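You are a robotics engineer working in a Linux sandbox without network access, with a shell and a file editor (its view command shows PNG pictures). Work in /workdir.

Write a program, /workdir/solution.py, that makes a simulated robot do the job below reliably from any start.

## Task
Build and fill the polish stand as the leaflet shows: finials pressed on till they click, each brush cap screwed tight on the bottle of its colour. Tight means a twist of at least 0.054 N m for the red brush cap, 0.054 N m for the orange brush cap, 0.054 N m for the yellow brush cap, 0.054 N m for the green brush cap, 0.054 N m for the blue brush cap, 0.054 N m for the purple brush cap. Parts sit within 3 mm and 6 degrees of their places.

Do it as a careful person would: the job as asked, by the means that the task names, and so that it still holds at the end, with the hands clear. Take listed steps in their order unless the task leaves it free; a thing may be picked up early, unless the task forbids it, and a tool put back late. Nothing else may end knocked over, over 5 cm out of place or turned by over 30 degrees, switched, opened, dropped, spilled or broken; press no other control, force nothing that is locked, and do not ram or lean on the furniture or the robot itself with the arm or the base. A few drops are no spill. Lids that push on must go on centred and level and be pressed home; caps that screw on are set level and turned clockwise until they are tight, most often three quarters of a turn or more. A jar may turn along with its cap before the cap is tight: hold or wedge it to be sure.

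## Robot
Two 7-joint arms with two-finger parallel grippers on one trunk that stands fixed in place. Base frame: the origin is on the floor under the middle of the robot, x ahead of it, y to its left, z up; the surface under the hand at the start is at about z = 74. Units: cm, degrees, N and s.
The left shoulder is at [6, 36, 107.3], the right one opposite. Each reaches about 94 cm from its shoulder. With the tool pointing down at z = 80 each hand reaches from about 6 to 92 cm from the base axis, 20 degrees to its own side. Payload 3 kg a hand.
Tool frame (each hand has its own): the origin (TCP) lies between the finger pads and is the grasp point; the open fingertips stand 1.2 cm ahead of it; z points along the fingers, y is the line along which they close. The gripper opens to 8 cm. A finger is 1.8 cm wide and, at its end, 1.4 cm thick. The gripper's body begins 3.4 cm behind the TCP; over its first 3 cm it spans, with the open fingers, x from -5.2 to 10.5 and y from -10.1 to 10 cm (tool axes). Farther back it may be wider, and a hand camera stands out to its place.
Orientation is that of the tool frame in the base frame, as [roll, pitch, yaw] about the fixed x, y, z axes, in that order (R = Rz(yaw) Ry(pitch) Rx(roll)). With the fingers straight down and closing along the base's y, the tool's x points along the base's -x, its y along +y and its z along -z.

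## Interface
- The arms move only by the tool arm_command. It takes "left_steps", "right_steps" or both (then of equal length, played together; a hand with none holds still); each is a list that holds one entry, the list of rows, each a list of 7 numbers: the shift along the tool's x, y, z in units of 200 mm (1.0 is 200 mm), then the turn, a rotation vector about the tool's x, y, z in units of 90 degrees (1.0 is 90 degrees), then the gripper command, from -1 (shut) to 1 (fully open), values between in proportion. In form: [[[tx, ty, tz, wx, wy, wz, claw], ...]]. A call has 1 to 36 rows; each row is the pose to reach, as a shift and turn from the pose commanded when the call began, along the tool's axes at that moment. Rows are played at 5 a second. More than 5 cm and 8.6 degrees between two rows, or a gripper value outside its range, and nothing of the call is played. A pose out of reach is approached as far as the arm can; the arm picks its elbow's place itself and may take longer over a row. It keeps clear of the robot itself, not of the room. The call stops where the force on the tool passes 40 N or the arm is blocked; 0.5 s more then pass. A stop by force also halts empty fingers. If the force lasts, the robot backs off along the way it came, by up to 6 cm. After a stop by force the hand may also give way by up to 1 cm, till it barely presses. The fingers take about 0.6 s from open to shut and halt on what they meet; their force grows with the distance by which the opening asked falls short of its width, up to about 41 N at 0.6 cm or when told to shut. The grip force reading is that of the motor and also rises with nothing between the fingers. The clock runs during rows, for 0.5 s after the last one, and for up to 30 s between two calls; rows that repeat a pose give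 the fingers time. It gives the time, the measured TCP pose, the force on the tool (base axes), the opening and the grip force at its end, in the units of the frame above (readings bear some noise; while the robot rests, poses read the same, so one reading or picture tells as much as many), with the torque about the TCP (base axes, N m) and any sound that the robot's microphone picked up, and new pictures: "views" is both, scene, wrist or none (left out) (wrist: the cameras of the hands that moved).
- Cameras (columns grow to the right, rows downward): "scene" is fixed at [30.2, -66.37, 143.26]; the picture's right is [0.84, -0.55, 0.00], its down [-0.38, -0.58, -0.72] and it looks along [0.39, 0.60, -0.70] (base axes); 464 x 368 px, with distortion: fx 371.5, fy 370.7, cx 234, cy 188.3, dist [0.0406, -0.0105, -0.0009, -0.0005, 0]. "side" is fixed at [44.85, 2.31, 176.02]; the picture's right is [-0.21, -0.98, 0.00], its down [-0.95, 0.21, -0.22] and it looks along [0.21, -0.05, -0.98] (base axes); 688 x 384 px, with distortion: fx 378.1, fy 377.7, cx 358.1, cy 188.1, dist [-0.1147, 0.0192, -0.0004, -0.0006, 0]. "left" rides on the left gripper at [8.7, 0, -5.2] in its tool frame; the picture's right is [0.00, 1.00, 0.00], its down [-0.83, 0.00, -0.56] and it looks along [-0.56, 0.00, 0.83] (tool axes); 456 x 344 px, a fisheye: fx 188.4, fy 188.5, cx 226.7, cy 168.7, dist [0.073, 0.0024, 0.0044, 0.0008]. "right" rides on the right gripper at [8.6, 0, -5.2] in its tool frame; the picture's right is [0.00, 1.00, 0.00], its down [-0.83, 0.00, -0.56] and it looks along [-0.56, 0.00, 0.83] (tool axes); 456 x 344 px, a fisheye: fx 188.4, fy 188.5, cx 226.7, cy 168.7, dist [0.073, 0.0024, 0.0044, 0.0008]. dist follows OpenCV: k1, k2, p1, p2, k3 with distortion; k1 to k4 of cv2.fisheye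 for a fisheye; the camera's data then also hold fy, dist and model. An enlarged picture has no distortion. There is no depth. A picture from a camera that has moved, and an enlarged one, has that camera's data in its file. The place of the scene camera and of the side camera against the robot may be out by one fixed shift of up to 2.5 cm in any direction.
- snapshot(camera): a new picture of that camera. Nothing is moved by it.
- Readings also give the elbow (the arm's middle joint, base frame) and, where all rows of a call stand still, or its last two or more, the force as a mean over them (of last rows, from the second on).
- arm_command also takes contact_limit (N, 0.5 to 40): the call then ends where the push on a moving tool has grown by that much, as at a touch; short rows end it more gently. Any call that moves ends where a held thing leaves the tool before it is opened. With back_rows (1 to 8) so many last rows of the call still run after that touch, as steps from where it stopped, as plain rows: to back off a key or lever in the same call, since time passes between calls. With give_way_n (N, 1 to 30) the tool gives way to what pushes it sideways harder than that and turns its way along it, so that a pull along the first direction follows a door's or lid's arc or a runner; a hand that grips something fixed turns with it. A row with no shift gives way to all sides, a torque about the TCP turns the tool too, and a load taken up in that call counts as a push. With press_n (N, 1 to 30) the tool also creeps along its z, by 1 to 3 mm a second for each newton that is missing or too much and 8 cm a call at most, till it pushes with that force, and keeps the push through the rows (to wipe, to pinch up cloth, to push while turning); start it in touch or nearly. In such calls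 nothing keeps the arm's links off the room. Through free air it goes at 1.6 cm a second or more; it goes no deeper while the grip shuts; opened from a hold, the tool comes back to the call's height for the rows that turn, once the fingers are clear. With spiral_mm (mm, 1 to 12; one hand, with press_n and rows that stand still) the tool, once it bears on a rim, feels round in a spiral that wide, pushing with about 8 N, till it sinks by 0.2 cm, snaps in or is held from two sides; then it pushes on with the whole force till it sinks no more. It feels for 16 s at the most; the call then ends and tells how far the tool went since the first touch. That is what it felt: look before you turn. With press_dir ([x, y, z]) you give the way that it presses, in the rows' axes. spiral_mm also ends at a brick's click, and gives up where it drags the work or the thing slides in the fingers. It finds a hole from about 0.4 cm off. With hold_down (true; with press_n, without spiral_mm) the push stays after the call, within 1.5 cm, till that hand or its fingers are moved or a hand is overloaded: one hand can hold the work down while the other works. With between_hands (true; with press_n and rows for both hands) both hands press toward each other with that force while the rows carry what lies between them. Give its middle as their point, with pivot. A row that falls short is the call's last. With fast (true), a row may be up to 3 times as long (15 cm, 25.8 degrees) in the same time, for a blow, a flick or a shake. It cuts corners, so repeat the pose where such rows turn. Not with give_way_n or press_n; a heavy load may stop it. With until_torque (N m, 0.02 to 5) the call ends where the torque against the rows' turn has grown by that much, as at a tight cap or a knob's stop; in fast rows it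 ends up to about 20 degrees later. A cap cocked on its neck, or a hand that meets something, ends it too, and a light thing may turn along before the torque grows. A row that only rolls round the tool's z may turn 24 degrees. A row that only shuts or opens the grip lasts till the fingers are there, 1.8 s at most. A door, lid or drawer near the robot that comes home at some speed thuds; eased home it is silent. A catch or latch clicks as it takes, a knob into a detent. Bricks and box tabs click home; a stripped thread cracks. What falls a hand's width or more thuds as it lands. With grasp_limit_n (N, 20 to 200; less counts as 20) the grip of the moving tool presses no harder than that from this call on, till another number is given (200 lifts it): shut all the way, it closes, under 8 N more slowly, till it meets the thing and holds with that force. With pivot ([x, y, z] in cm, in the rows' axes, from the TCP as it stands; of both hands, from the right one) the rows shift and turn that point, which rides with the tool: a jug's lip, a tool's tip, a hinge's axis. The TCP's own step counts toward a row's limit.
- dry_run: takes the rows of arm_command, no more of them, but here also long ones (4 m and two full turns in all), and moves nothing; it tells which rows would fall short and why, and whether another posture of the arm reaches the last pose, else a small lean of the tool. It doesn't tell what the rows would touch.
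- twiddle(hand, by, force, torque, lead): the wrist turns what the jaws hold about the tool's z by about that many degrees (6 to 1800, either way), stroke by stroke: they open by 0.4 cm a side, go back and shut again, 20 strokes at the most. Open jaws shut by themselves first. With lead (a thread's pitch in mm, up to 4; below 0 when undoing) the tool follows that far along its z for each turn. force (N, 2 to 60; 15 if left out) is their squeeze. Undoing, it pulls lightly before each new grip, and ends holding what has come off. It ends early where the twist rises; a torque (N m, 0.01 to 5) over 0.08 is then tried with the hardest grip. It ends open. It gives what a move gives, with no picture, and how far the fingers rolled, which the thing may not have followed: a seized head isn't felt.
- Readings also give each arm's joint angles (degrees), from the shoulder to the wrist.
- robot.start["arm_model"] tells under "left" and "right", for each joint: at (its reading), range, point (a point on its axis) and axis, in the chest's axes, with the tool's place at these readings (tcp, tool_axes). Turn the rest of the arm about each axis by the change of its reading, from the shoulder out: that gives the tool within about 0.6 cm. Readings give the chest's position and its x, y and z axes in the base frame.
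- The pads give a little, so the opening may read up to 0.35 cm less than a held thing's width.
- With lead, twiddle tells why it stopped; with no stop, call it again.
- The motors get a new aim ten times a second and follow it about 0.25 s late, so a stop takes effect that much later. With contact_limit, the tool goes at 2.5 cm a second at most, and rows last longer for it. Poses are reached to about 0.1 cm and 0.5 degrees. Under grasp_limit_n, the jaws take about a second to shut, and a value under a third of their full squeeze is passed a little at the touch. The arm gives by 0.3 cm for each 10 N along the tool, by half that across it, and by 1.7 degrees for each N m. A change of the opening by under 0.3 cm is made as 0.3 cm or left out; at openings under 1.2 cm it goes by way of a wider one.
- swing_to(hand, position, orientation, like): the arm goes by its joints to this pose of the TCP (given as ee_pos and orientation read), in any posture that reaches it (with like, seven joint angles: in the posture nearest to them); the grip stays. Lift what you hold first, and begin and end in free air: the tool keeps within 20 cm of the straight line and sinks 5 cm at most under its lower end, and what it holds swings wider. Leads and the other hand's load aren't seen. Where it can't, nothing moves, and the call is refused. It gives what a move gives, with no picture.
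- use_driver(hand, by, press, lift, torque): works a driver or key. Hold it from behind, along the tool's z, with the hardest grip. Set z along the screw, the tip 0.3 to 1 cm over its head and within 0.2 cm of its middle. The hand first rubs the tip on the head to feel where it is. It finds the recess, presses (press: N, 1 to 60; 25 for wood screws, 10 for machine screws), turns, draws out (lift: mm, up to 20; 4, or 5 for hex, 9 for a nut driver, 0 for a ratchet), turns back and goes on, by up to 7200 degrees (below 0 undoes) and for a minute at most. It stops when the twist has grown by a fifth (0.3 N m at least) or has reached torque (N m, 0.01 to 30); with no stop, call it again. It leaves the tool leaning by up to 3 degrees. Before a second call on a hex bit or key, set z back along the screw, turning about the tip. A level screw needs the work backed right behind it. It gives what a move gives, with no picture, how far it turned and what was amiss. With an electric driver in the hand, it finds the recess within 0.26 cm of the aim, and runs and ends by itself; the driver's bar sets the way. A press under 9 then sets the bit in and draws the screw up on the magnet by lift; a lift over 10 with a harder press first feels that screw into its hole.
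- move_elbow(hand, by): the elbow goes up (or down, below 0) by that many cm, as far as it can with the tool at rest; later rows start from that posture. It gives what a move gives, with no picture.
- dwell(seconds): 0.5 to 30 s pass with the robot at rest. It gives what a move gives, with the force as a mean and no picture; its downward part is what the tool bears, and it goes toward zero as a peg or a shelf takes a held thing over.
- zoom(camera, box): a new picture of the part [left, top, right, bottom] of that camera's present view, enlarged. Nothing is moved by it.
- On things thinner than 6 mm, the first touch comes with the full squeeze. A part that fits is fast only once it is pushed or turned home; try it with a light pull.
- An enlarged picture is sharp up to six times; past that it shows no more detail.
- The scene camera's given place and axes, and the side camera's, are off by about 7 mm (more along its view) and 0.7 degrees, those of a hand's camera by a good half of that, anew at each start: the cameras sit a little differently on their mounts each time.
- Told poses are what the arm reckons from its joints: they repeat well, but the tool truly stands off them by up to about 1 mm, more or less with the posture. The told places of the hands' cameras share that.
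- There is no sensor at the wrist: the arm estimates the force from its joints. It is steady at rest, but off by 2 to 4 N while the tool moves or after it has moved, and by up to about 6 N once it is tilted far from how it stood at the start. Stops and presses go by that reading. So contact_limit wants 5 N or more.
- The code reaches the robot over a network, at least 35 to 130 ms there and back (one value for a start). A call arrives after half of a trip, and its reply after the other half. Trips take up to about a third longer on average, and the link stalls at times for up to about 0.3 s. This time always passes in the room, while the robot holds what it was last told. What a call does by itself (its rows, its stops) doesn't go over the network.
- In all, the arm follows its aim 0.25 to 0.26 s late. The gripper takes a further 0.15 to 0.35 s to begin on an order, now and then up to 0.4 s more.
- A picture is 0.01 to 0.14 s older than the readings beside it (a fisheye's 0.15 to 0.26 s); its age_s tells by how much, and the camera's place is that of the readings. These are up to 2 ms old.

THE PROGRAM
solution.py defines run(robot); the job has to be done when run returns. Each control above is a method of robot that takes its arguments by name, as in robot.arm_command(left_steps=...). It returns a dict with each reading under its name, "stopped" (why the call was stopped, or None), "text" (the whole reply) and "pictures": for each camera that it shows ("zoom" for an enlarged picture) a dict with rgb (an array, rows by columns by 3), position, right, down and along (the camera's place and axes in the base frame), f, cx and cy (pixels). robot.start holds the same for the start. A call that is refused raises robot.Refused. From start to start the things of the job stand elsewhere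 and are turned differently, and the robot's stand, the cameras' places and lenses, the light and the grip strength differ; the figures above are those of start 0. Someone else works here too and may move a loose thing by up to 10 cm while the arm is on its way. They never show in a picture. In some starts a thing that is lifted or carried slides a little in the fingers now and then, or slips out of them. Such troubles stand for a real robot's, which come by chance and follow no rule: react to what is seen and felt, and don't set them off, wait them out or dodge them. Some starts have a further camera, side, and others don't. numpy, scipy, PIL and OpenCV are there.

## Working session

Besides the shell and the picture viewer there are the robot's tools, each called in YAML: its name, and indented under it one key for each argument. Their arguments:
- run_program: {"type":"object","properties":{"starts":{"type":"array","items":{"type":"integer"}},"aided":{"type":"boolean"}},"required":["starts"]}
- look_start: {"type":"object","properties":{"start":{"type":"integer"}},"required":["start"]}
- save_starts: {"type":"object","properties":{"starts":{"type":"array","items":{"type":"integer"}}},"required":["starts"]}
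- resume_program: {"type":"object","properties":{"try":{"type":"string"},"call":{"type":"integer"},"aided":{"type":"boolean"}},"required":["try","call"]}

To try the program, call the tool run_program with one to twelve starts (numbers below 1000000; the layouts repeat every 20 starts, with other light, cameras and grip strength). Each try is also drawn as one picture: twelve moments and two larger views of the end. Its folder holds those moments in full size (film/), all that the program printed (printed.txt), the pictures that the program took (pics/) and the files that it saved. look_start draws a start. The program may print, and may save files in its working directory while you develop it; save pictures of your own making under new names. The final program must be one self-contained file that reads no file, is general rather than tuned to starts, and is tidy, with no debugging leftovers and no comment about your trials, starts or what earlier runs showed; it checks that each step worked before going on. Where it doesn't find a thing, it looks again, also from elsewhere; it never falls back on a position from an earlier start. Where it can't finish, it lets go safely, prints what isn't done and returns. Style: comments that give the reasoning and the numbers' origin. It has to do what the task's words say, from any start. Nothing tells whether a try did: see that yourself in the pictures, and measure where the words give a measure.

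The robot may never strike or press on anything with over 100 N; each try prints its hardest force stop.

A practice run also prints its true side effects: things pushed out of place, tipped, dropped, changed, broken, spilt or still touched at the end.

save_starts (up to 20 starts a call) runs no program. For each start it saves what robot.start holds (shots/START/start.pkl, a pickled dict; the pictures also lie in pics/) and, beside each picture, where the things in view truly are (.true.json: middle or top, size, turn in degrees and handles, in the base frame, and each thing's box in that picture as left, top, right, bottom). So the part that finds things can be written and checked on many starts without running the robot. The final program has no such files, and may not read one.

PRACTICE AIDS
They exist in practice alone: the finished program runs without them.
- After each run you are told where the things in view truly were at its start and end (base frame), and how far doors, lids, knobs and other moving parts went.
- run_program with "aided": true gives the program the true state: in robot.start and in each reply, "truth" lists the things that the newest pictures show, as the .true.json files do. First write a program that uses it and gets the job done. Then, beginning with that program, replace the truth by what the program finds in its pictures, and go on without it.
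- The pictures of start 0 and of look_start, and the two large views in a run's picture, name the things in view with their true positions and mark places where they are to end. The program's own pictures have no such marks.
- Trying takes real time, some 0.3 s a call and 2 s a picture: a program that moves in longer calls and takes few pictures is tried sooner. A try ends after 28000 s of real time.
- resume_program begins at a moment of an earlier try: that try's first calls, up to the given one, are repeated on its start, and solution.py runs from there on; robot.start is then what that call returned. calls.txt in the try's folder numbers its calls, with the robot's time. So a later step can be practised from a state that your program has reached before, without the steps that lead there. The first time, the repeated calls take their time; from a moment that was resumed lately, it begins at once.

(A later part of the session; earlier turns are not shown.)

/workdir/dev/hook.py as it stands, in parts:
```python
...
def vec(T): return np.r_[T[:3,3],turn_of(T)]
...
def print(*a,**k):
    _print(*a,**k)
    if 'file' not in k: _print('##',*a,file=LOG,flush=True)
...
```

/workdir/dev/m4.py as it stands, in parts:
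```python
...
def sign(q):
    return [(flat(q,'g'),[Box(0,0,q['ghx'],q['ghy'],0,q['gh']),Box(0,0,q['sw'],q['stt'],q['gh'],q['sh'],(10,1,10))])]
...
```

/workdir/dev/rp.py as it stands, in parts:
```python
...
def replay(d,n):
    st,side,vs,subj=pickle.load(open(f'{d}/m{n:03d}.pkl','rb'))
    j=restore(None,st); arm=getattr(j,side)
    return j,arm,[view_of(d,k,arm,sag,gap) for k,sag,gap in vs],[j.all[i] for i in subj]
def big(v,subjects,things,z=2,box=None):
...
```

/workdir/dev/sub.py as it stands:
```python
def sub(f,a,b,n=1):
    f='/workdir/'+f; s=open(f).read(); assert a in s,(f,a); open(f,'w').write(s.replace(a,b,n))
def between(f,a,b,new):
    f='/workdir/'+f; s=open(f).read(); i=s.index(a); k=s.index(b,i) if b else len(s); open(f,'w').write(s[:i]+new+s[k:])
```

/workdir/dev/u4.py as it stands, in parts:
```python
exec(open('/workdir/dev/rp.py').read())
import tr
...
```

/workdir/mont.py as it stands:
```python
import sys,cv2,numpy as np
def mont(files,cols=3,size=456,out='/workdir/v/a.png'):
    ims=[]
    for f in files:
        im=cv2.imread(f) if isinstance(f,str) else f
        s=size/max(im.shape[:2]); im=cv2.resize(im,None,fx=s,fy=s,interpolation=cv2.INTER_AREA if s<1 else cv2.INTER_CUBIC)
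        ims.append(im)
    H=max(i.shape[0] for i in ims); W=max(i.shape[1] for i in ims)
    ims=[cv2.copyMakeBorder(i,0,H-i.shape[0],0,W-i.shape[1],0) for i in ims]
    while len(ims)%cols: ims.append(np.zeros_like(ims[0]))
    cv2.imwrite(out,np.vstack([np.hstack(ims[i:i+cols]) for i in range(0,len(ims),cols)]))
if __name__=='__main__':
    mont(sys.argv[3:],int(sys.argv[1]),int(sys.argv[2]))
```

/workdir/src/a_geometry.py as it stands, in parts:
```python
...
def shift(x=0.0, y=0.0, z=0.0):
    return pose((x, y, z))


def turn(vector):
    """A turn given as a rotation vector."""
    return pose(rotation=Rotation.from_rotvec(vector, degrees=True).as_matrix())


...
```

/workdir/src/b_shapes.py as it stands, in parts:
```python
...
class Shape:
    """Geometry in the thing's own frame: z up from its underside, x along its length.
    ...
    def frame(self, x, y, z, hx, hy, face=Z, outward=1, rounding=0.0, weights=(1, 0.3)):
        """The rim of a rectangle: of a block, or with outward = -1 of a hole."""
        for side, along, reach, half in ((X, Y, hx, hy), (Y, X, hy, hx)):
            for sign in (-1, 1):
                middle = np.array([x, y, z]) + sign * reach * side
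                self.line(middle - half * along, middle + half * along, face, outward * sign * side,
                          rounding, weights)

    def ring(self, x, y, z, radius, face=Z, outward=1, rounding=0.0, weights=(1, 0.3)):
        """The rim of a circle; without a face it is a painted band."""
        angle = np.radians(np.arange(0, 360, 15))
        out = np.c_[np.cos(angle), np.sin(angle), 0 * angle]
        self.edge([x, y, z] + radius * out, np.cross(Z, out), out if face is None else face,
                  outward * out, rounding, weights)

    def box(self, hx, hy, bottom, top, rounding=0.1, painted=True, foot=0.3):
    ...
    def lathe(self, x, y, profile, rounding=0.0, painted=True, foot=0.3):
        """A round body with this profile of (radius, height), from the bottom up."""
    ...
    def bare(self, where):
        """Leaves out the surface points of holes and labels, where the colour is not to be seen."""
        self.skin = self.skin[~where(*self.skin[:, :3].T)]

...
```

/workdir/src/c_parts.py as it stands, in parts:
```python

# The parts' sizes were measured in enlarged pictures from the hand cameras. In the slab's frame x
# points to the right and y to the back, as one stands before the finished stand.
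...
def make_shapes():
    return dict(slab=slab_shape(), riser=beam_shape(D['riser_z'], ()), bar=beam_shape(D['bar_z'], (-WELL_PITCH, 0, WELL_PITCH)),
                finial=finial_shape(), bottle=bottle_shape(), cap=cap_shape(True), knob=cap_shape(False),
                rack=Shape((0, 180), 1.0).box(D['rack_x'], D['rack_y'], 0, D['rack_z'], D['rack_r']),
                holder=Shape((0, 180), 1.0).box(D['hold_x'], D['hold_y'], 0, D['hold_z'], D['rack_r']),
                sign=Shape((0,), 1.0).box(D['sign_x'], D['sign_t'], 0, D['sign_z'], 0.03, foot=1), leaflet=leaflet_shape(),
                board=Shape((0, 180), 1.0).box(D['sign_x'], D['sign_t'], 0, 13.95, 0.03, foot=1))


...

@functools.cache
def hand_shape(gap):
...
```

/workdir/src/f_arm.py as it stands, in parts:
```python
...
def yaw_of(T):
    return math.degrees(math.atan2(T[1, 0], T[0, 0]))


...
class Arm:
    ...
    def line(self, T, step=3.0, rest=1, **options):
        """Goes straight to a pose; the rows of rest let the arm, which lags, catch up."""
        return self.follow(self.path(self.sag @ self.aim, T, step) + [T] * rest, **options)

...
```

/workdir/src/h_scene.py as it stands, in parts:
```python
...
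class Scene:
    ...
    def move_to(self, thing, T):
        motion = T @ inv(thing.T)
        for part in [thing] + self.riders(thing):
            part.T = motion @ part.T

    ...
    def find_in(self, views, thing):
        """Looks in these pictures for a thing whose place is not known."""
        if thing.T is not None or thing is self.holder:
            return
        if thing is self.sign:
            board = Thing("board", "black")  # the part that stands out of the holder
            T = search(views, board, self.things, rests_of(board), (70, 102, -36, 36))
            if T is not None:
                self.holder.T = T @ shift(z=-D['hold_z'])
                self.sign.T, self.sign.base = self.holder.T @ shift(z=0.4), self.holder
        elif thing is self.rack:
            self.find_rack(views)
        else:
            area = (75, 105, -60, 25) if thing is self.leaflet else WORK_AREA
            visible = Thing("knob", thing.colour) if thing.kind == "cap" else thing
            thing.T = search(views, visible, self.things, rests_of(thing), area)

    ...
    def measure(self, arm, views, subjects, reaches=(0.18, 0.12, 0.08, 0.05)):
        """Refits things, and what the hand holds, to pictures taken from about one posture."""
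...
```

View /workdir/v/a.png

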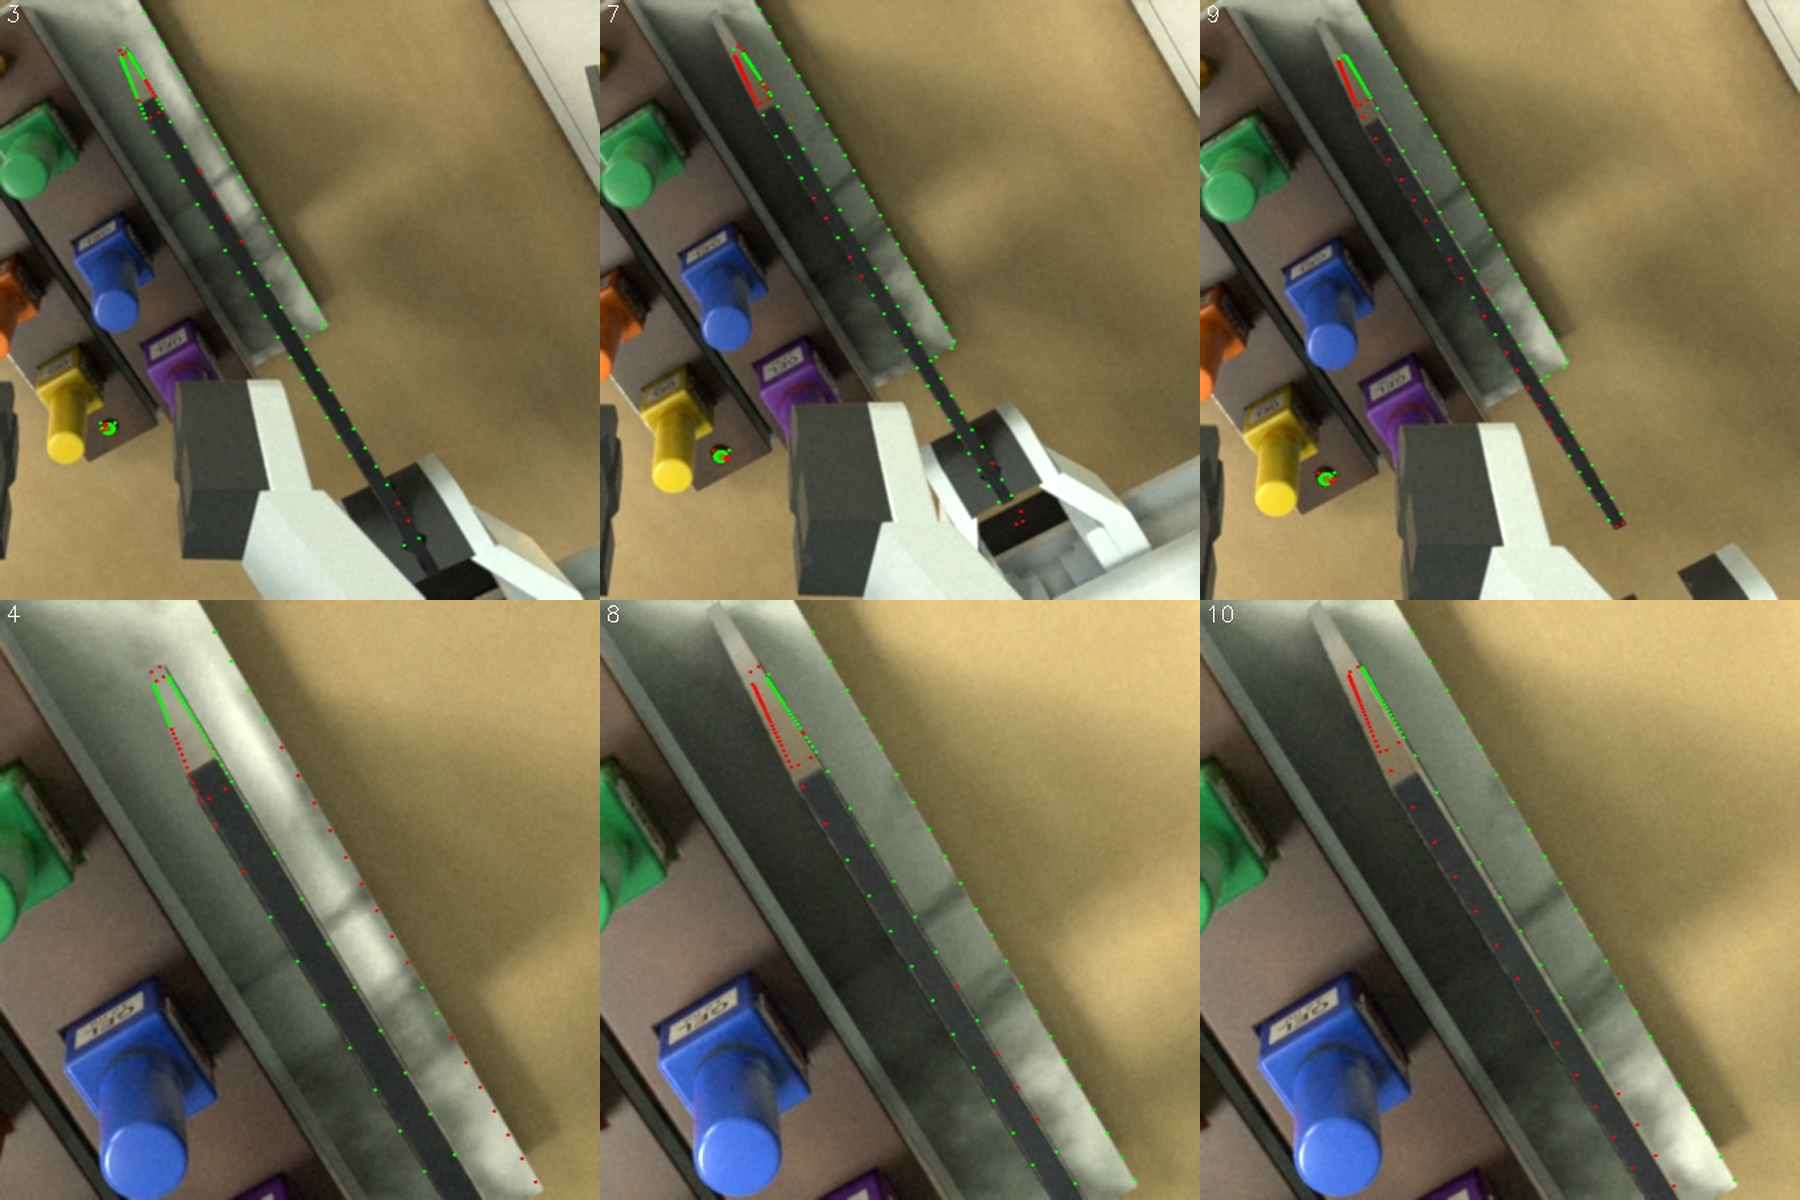

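```bash
cd /workdir && cat > /tmp/a.py <<'E'
exec(open('/workdir/dev/rp.py').read())
ims=[]
for n in (1,2):
    j,arm,views,subj=replay('runs/025_start41',n)
    print('before',vec(j.sign.T),vec(j.holder.T))
    j.measure(arm,views,subj); print('after',vec(j.sign.T), vec(views[0].camera))
    ims.append(big(views[0],[j.sign,j.holder],j.things,2))
    T=shift(83.3,3.1,74.4)@turn(yaw_of(j.sign.T)*Z); j.move_to(j.sign,T)
    ims.append(big(views[0],[j.sign,j.holder],j.things,2)[:, 300:620]); ims[-2]=ims[-2][:,300:620]
cv2.imwrite('v/a.png',np.hstack(ims))
E
python3 /tmp/a.py
```

```text
before [  83.23    2.89   74.4    -0.      0.   -107.83] [  83.42    3.07   74.     -0.      0.   -108.16]
after [  83.21    2.89   74.4    -0.      0.   -107.93] [  80.54   -5.32  105.26 -137.86   21.68   -7.54]
before [  83.21    2.89   74.4    -0.      0.   -107.93] [  83.4     3.06   74.     -0.      0.   -108.27]
after [  83.18    2.8    74.4    -0.      0.   -107.85] [  80.4    -5.49   99.34 -137.88   21.68   -7.68]
```

View /workdir/v/a.png

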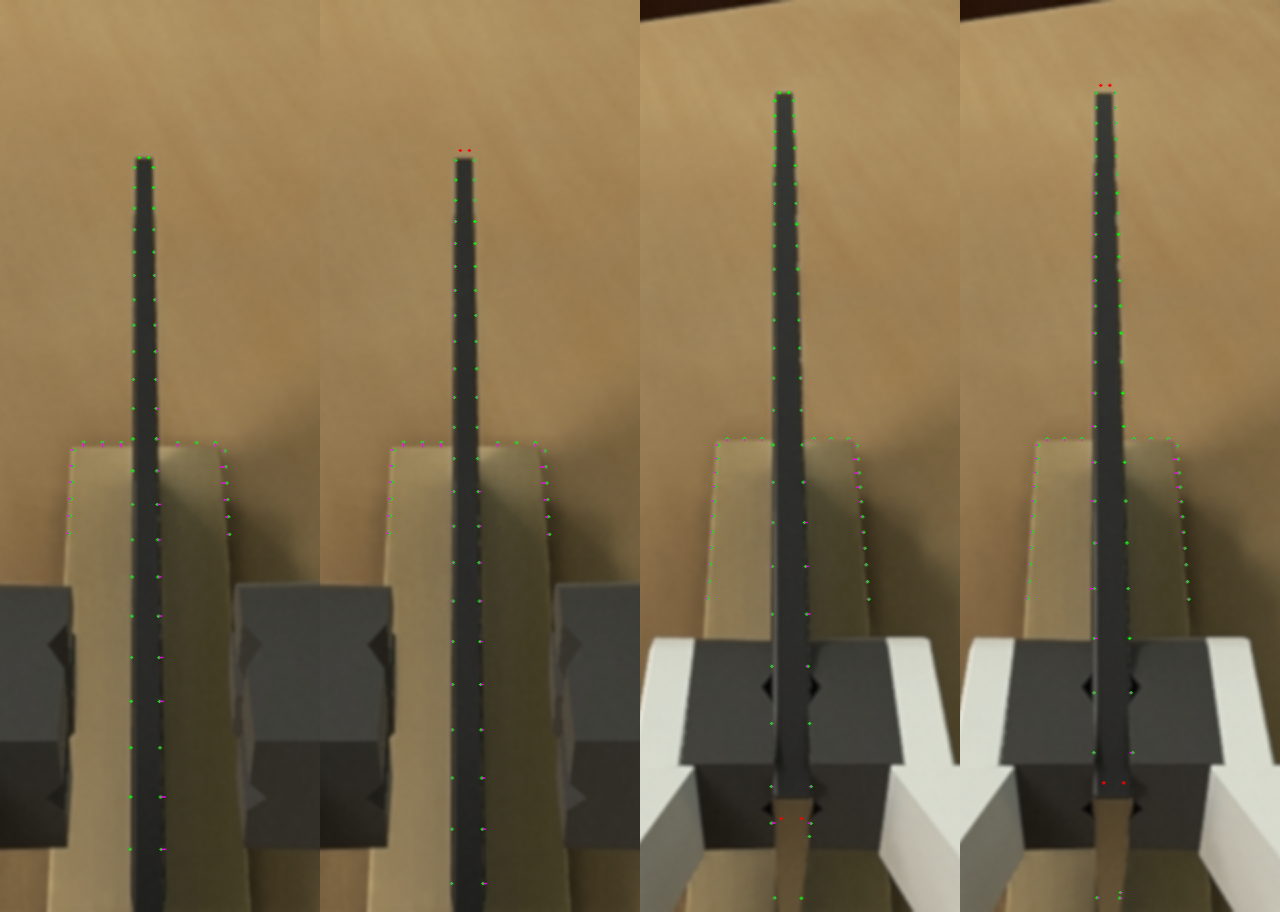

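```bash
cd /workdir && grep -h -o "heard.\{0,60\}" runs/016_start41/log.txt | sort | uniq -c; grep -h "snap" runs/016_start41/log.txt | cut -c1-250; grep -B9 "snap" runs/016_start41/log.txt | cut -c1-200 | head -12; cp -r src src_old1; python3 - <<'E'
exec(open('/workdir/dev/sub.py').read())
between('src/c_parts.py',"# The parts' sizes",'@functools.cache','''# The parts' sizes were measured in enlarged pictures from the hand cameras, the depths of holes by
# touch. In the slab's frame x points to the right and y to the back, as the leaflet draws it.
SLAB_HEIGHT, RISER_HEIGHT, BAR_HEIGHT = 2.2, 3.4, 1.4
POST_X, POST_Y, POST_TOP = 9.8, 1.2, 8.0  # the tall posts
PIN_Y, PIN_TOP = -5.0, 3.9  # the short pins in front of them
SLOT_Y, SLOT_DEPTH = 6.2, 1.6
WELL_PITCH, WELL_HALF = 6.0, 1.37
FINIAL_HEIGHT, NECK_TOP, CAP_HEIGHT, STEM = 1.82, 4.7, 3.57, 2.8
RACK_HEIGHT, RACK_PITCH = 3.4, 4.2
SIGN_HALF, SIGN_HEIGHT, HOLDER_HEIGHT, HOLDER_FLOOR = 7.0, 16.5, 2.95, 0.4
ROUND = tuple(range(0, 360, 15))


def slab_shape():
    shape = Shape((0,), 1.5).box(11.8, 8.0, 0, SLAB_HEIGHT)
    shape.frame(0, SLOT_Y, SLAB_HEIGHT, SIGN_HALF + 0.06, 0.25, Z, -1, 0.0, (1, 0))
    for x, (y, top) in itertools.product((-POST_X, POST_X), ((POST_Y, POST_TOP), (PIN_Y, PIN_TOP))):
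        shape.lathe(x, y, [(0.4, SLAB_HEIGHT), (0.4, top - 0.32), (0.29, top - 0.02)], painted=False)
    return shape


def beam_shape(height, wells):
    """The riser or a well bar: a block with a hole for a post near each end."""
    shape = Shape((0, 180), 1.0).box(11.19, 2.29, 0, height, 0.09)
    for x in (-POST_X, POST_X):
        shape.ring(x, 0, height, 0.46, Z, -1, 0.05, (0.5, 0.3))
    for well in wells:
        shape.frame(well, 0, height, WELL_HALF, WELL_HALF, Z, -1, 0.05)
        shape.bare(lambda x, y, z: (abs(x - well) < WELL_HALF + 0.2) & (abs(y) < WELL_HALF + 0.2))
    return shape


def bottle_shape():
    """A square body on a narrower foot, with a label on each side and an open neck."""
    half, shoulder = 1.31, 3.62
    shape = Shape((0, 90, 180, 270), 0.5).box(half, half, 0, shoulder, 0.27, foot=0)
    shape.frame(0, 0, 0.14, 1.29, 1.29, -Z, 1, 0.03, (0.5, 0.3))
    for out in (X, Y, -X, -Y):
        left, right = (half * out + side * np.cross(Z, out) for side in (-0.9, 0.9))
        label = [left + 1.92 * Z, right + 1.92 * Z, right + 3.03 * Z, left + 3.03 * Z]
        for k in range(4):
            shape.line(label[k - 1], label[k], out, out, 0.0, (0, 1))
    shape.bare(lambda x, y, z: (abs(z - 2.5) < 0.75) | (np.hypot(x, y) < 0.8))
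    shape.lathe(0, 0, [(0.615, shoulder), (0.615, NECK_TOP)], painted=False)
    shape.ring(0, 0, NECK_TOP, 0.378, Z, -1, 0.0, (1, 0.7))
    return shape


def cap_shape(with_stem):
    """A brush cap; its frame lies at the rim, so the stem reaches below 0."""
    shape = Shape(ROUND, 0.5).lathe(0, 0, [(0.9, 0), (0.85, CAP_HEIGHT)], 0.11)
    shape.ring(0, 0, 0.42, 0.9, None, weights=(0, 0.4))
    if with_stem:
        stem = [(0.08, -STEM), (0.2, -2.3), (0.19, -1.6), (0.16, -1.5), (0.16, 0)]
        shape.lathe(0, 0, stem, painted=False, foot=0.5)
        shape.ring(0, 0, -1.55, 0.16, None, weights=(0, 0.5))  # where the black brush begins
    return shape


SHAPES = dict(
    slab=slab_shape(),
    riser=beam_shape(RISER_HEIGHT, ()),
    bar=beam_shape(BAR_HEIGHT, (-WELL_PITCH, 0, WELL_PITCH)),
    finial=Shape(ROUND, 0.4).lathe(0, 0, [(0.8, 0), (0.8, 1.34), (0.5, FINIAL_HEIGHT)]),
    bottle=bottle_shape(),
    cap=cap_shape(True),
    knob=cap_shape(False),  # what shows of a cap in the rack
    rack=Shape((0, 180)).box(12.7, 2.2, 0, RACK_HEIGHT, 0.03),
    sign=Shape().box(SIGN_HALF, 0.2, 0, SIGN_HEIGHT, 0.03, foot=1),
    board=Shape((0, 180)).box(SIGN_HALF, 0.2, 0, SIGN_HEIGHT + HOLDER_FLOOR - HOLDER_HEIGHT, 0.03, foot=1),
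    holder=Shape((0, 180)).box(8.0, 2.5, 0, HOLDER_HEIGHT, 0.03),  # board is what shows of the sign in it
    leaflet=Shape((0,), 2.0).box(21.0, 0.05, 0, 29.7, 0.0, foot=1))


''')
sub('src/h_scene.py',"D['hold_z']",'HOLDER_HEIGHT',9)
sub('src/h_scene.py',"shift(z=0.4), self.holder",'shift(z=HOLDER_FLOOR), self.holder')
E
python3 -V
```

```text
      2 heard: snap
17 176 r  4  [64.71, -7.49, 82.73] [179.9, 0.4, -108.0] F [-5.3, -2.5, 15.0] g 1.48 41.2 heard: snap
38 206 r  4  [63.61, -27.2, 82.93] [179.9, 15.1, -93.2] F [-6.2, 1.6, 17.5] g 1.52 40.7 heard: snap
10 167 r  9  [64.65, -7.52, 85.31] [179.6, 0.1, -108.1] F [-0.8, -1.6, 0.4] g 1.48 41.1 
   measure [4, 3] sag [-0.01  0.06 -0.04] finial 0.98/40 [-0.03  0.    0.01 -0.03  0.35  0.  ] slab 0.96/110 [0.02 0.03 0.05] well bar 0.99/119 [ 0.04 -0.02 -0.05] riser 0.00/0 [0.02 0.03 0.05] well b
13 169 r  6  [64.66, -7.52, 84.18] [179.6, 0.1, -108.1] F [-2.1, -1.9, 0.4] g 1.48 41.1 
  > hover [-0.04  0.03  1.45  0.03  0.25  0.03]
14 172 r  11 {'contact_limit': 8} [64.69, -7.52, 83.19] [179.6, 0.1, -108.1] F [-1.2, -1.4, 0.9] g 1.48 41.2 
  > entry [-0.01  0.02  0.46  0.03  0.25  0.03] None
15 173 r  3 {'contact_limit': 18} [64.7, -7.5, 82.86] [179.6, 0.1, -108.1] F [-1.5, -1.2, 2.0] g 1.48 40.1 
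  > deep [0.01 0.03 0.13 0.03 0.25 0.03]
16 175 r  6  [64.71, -7.5, 82.84] [179.9, 0.4, -108.0] F [-2.3, -1.1, 10.2] g 1.48 40.8 
17 176 r  4  [64.71, -7.49, 82.73] [179.9, 0.4, -108.0] F [-5.3, -2.5, 15.0] g 1.48 41.2 heard: snap
--
31 197 r  11  [63.67, -27.24, 85.5] [179.8, 15.3, -93.3] F [-1.5, 0.3, 1.8] g 1.48 40.9 
Python 3.13.15
```

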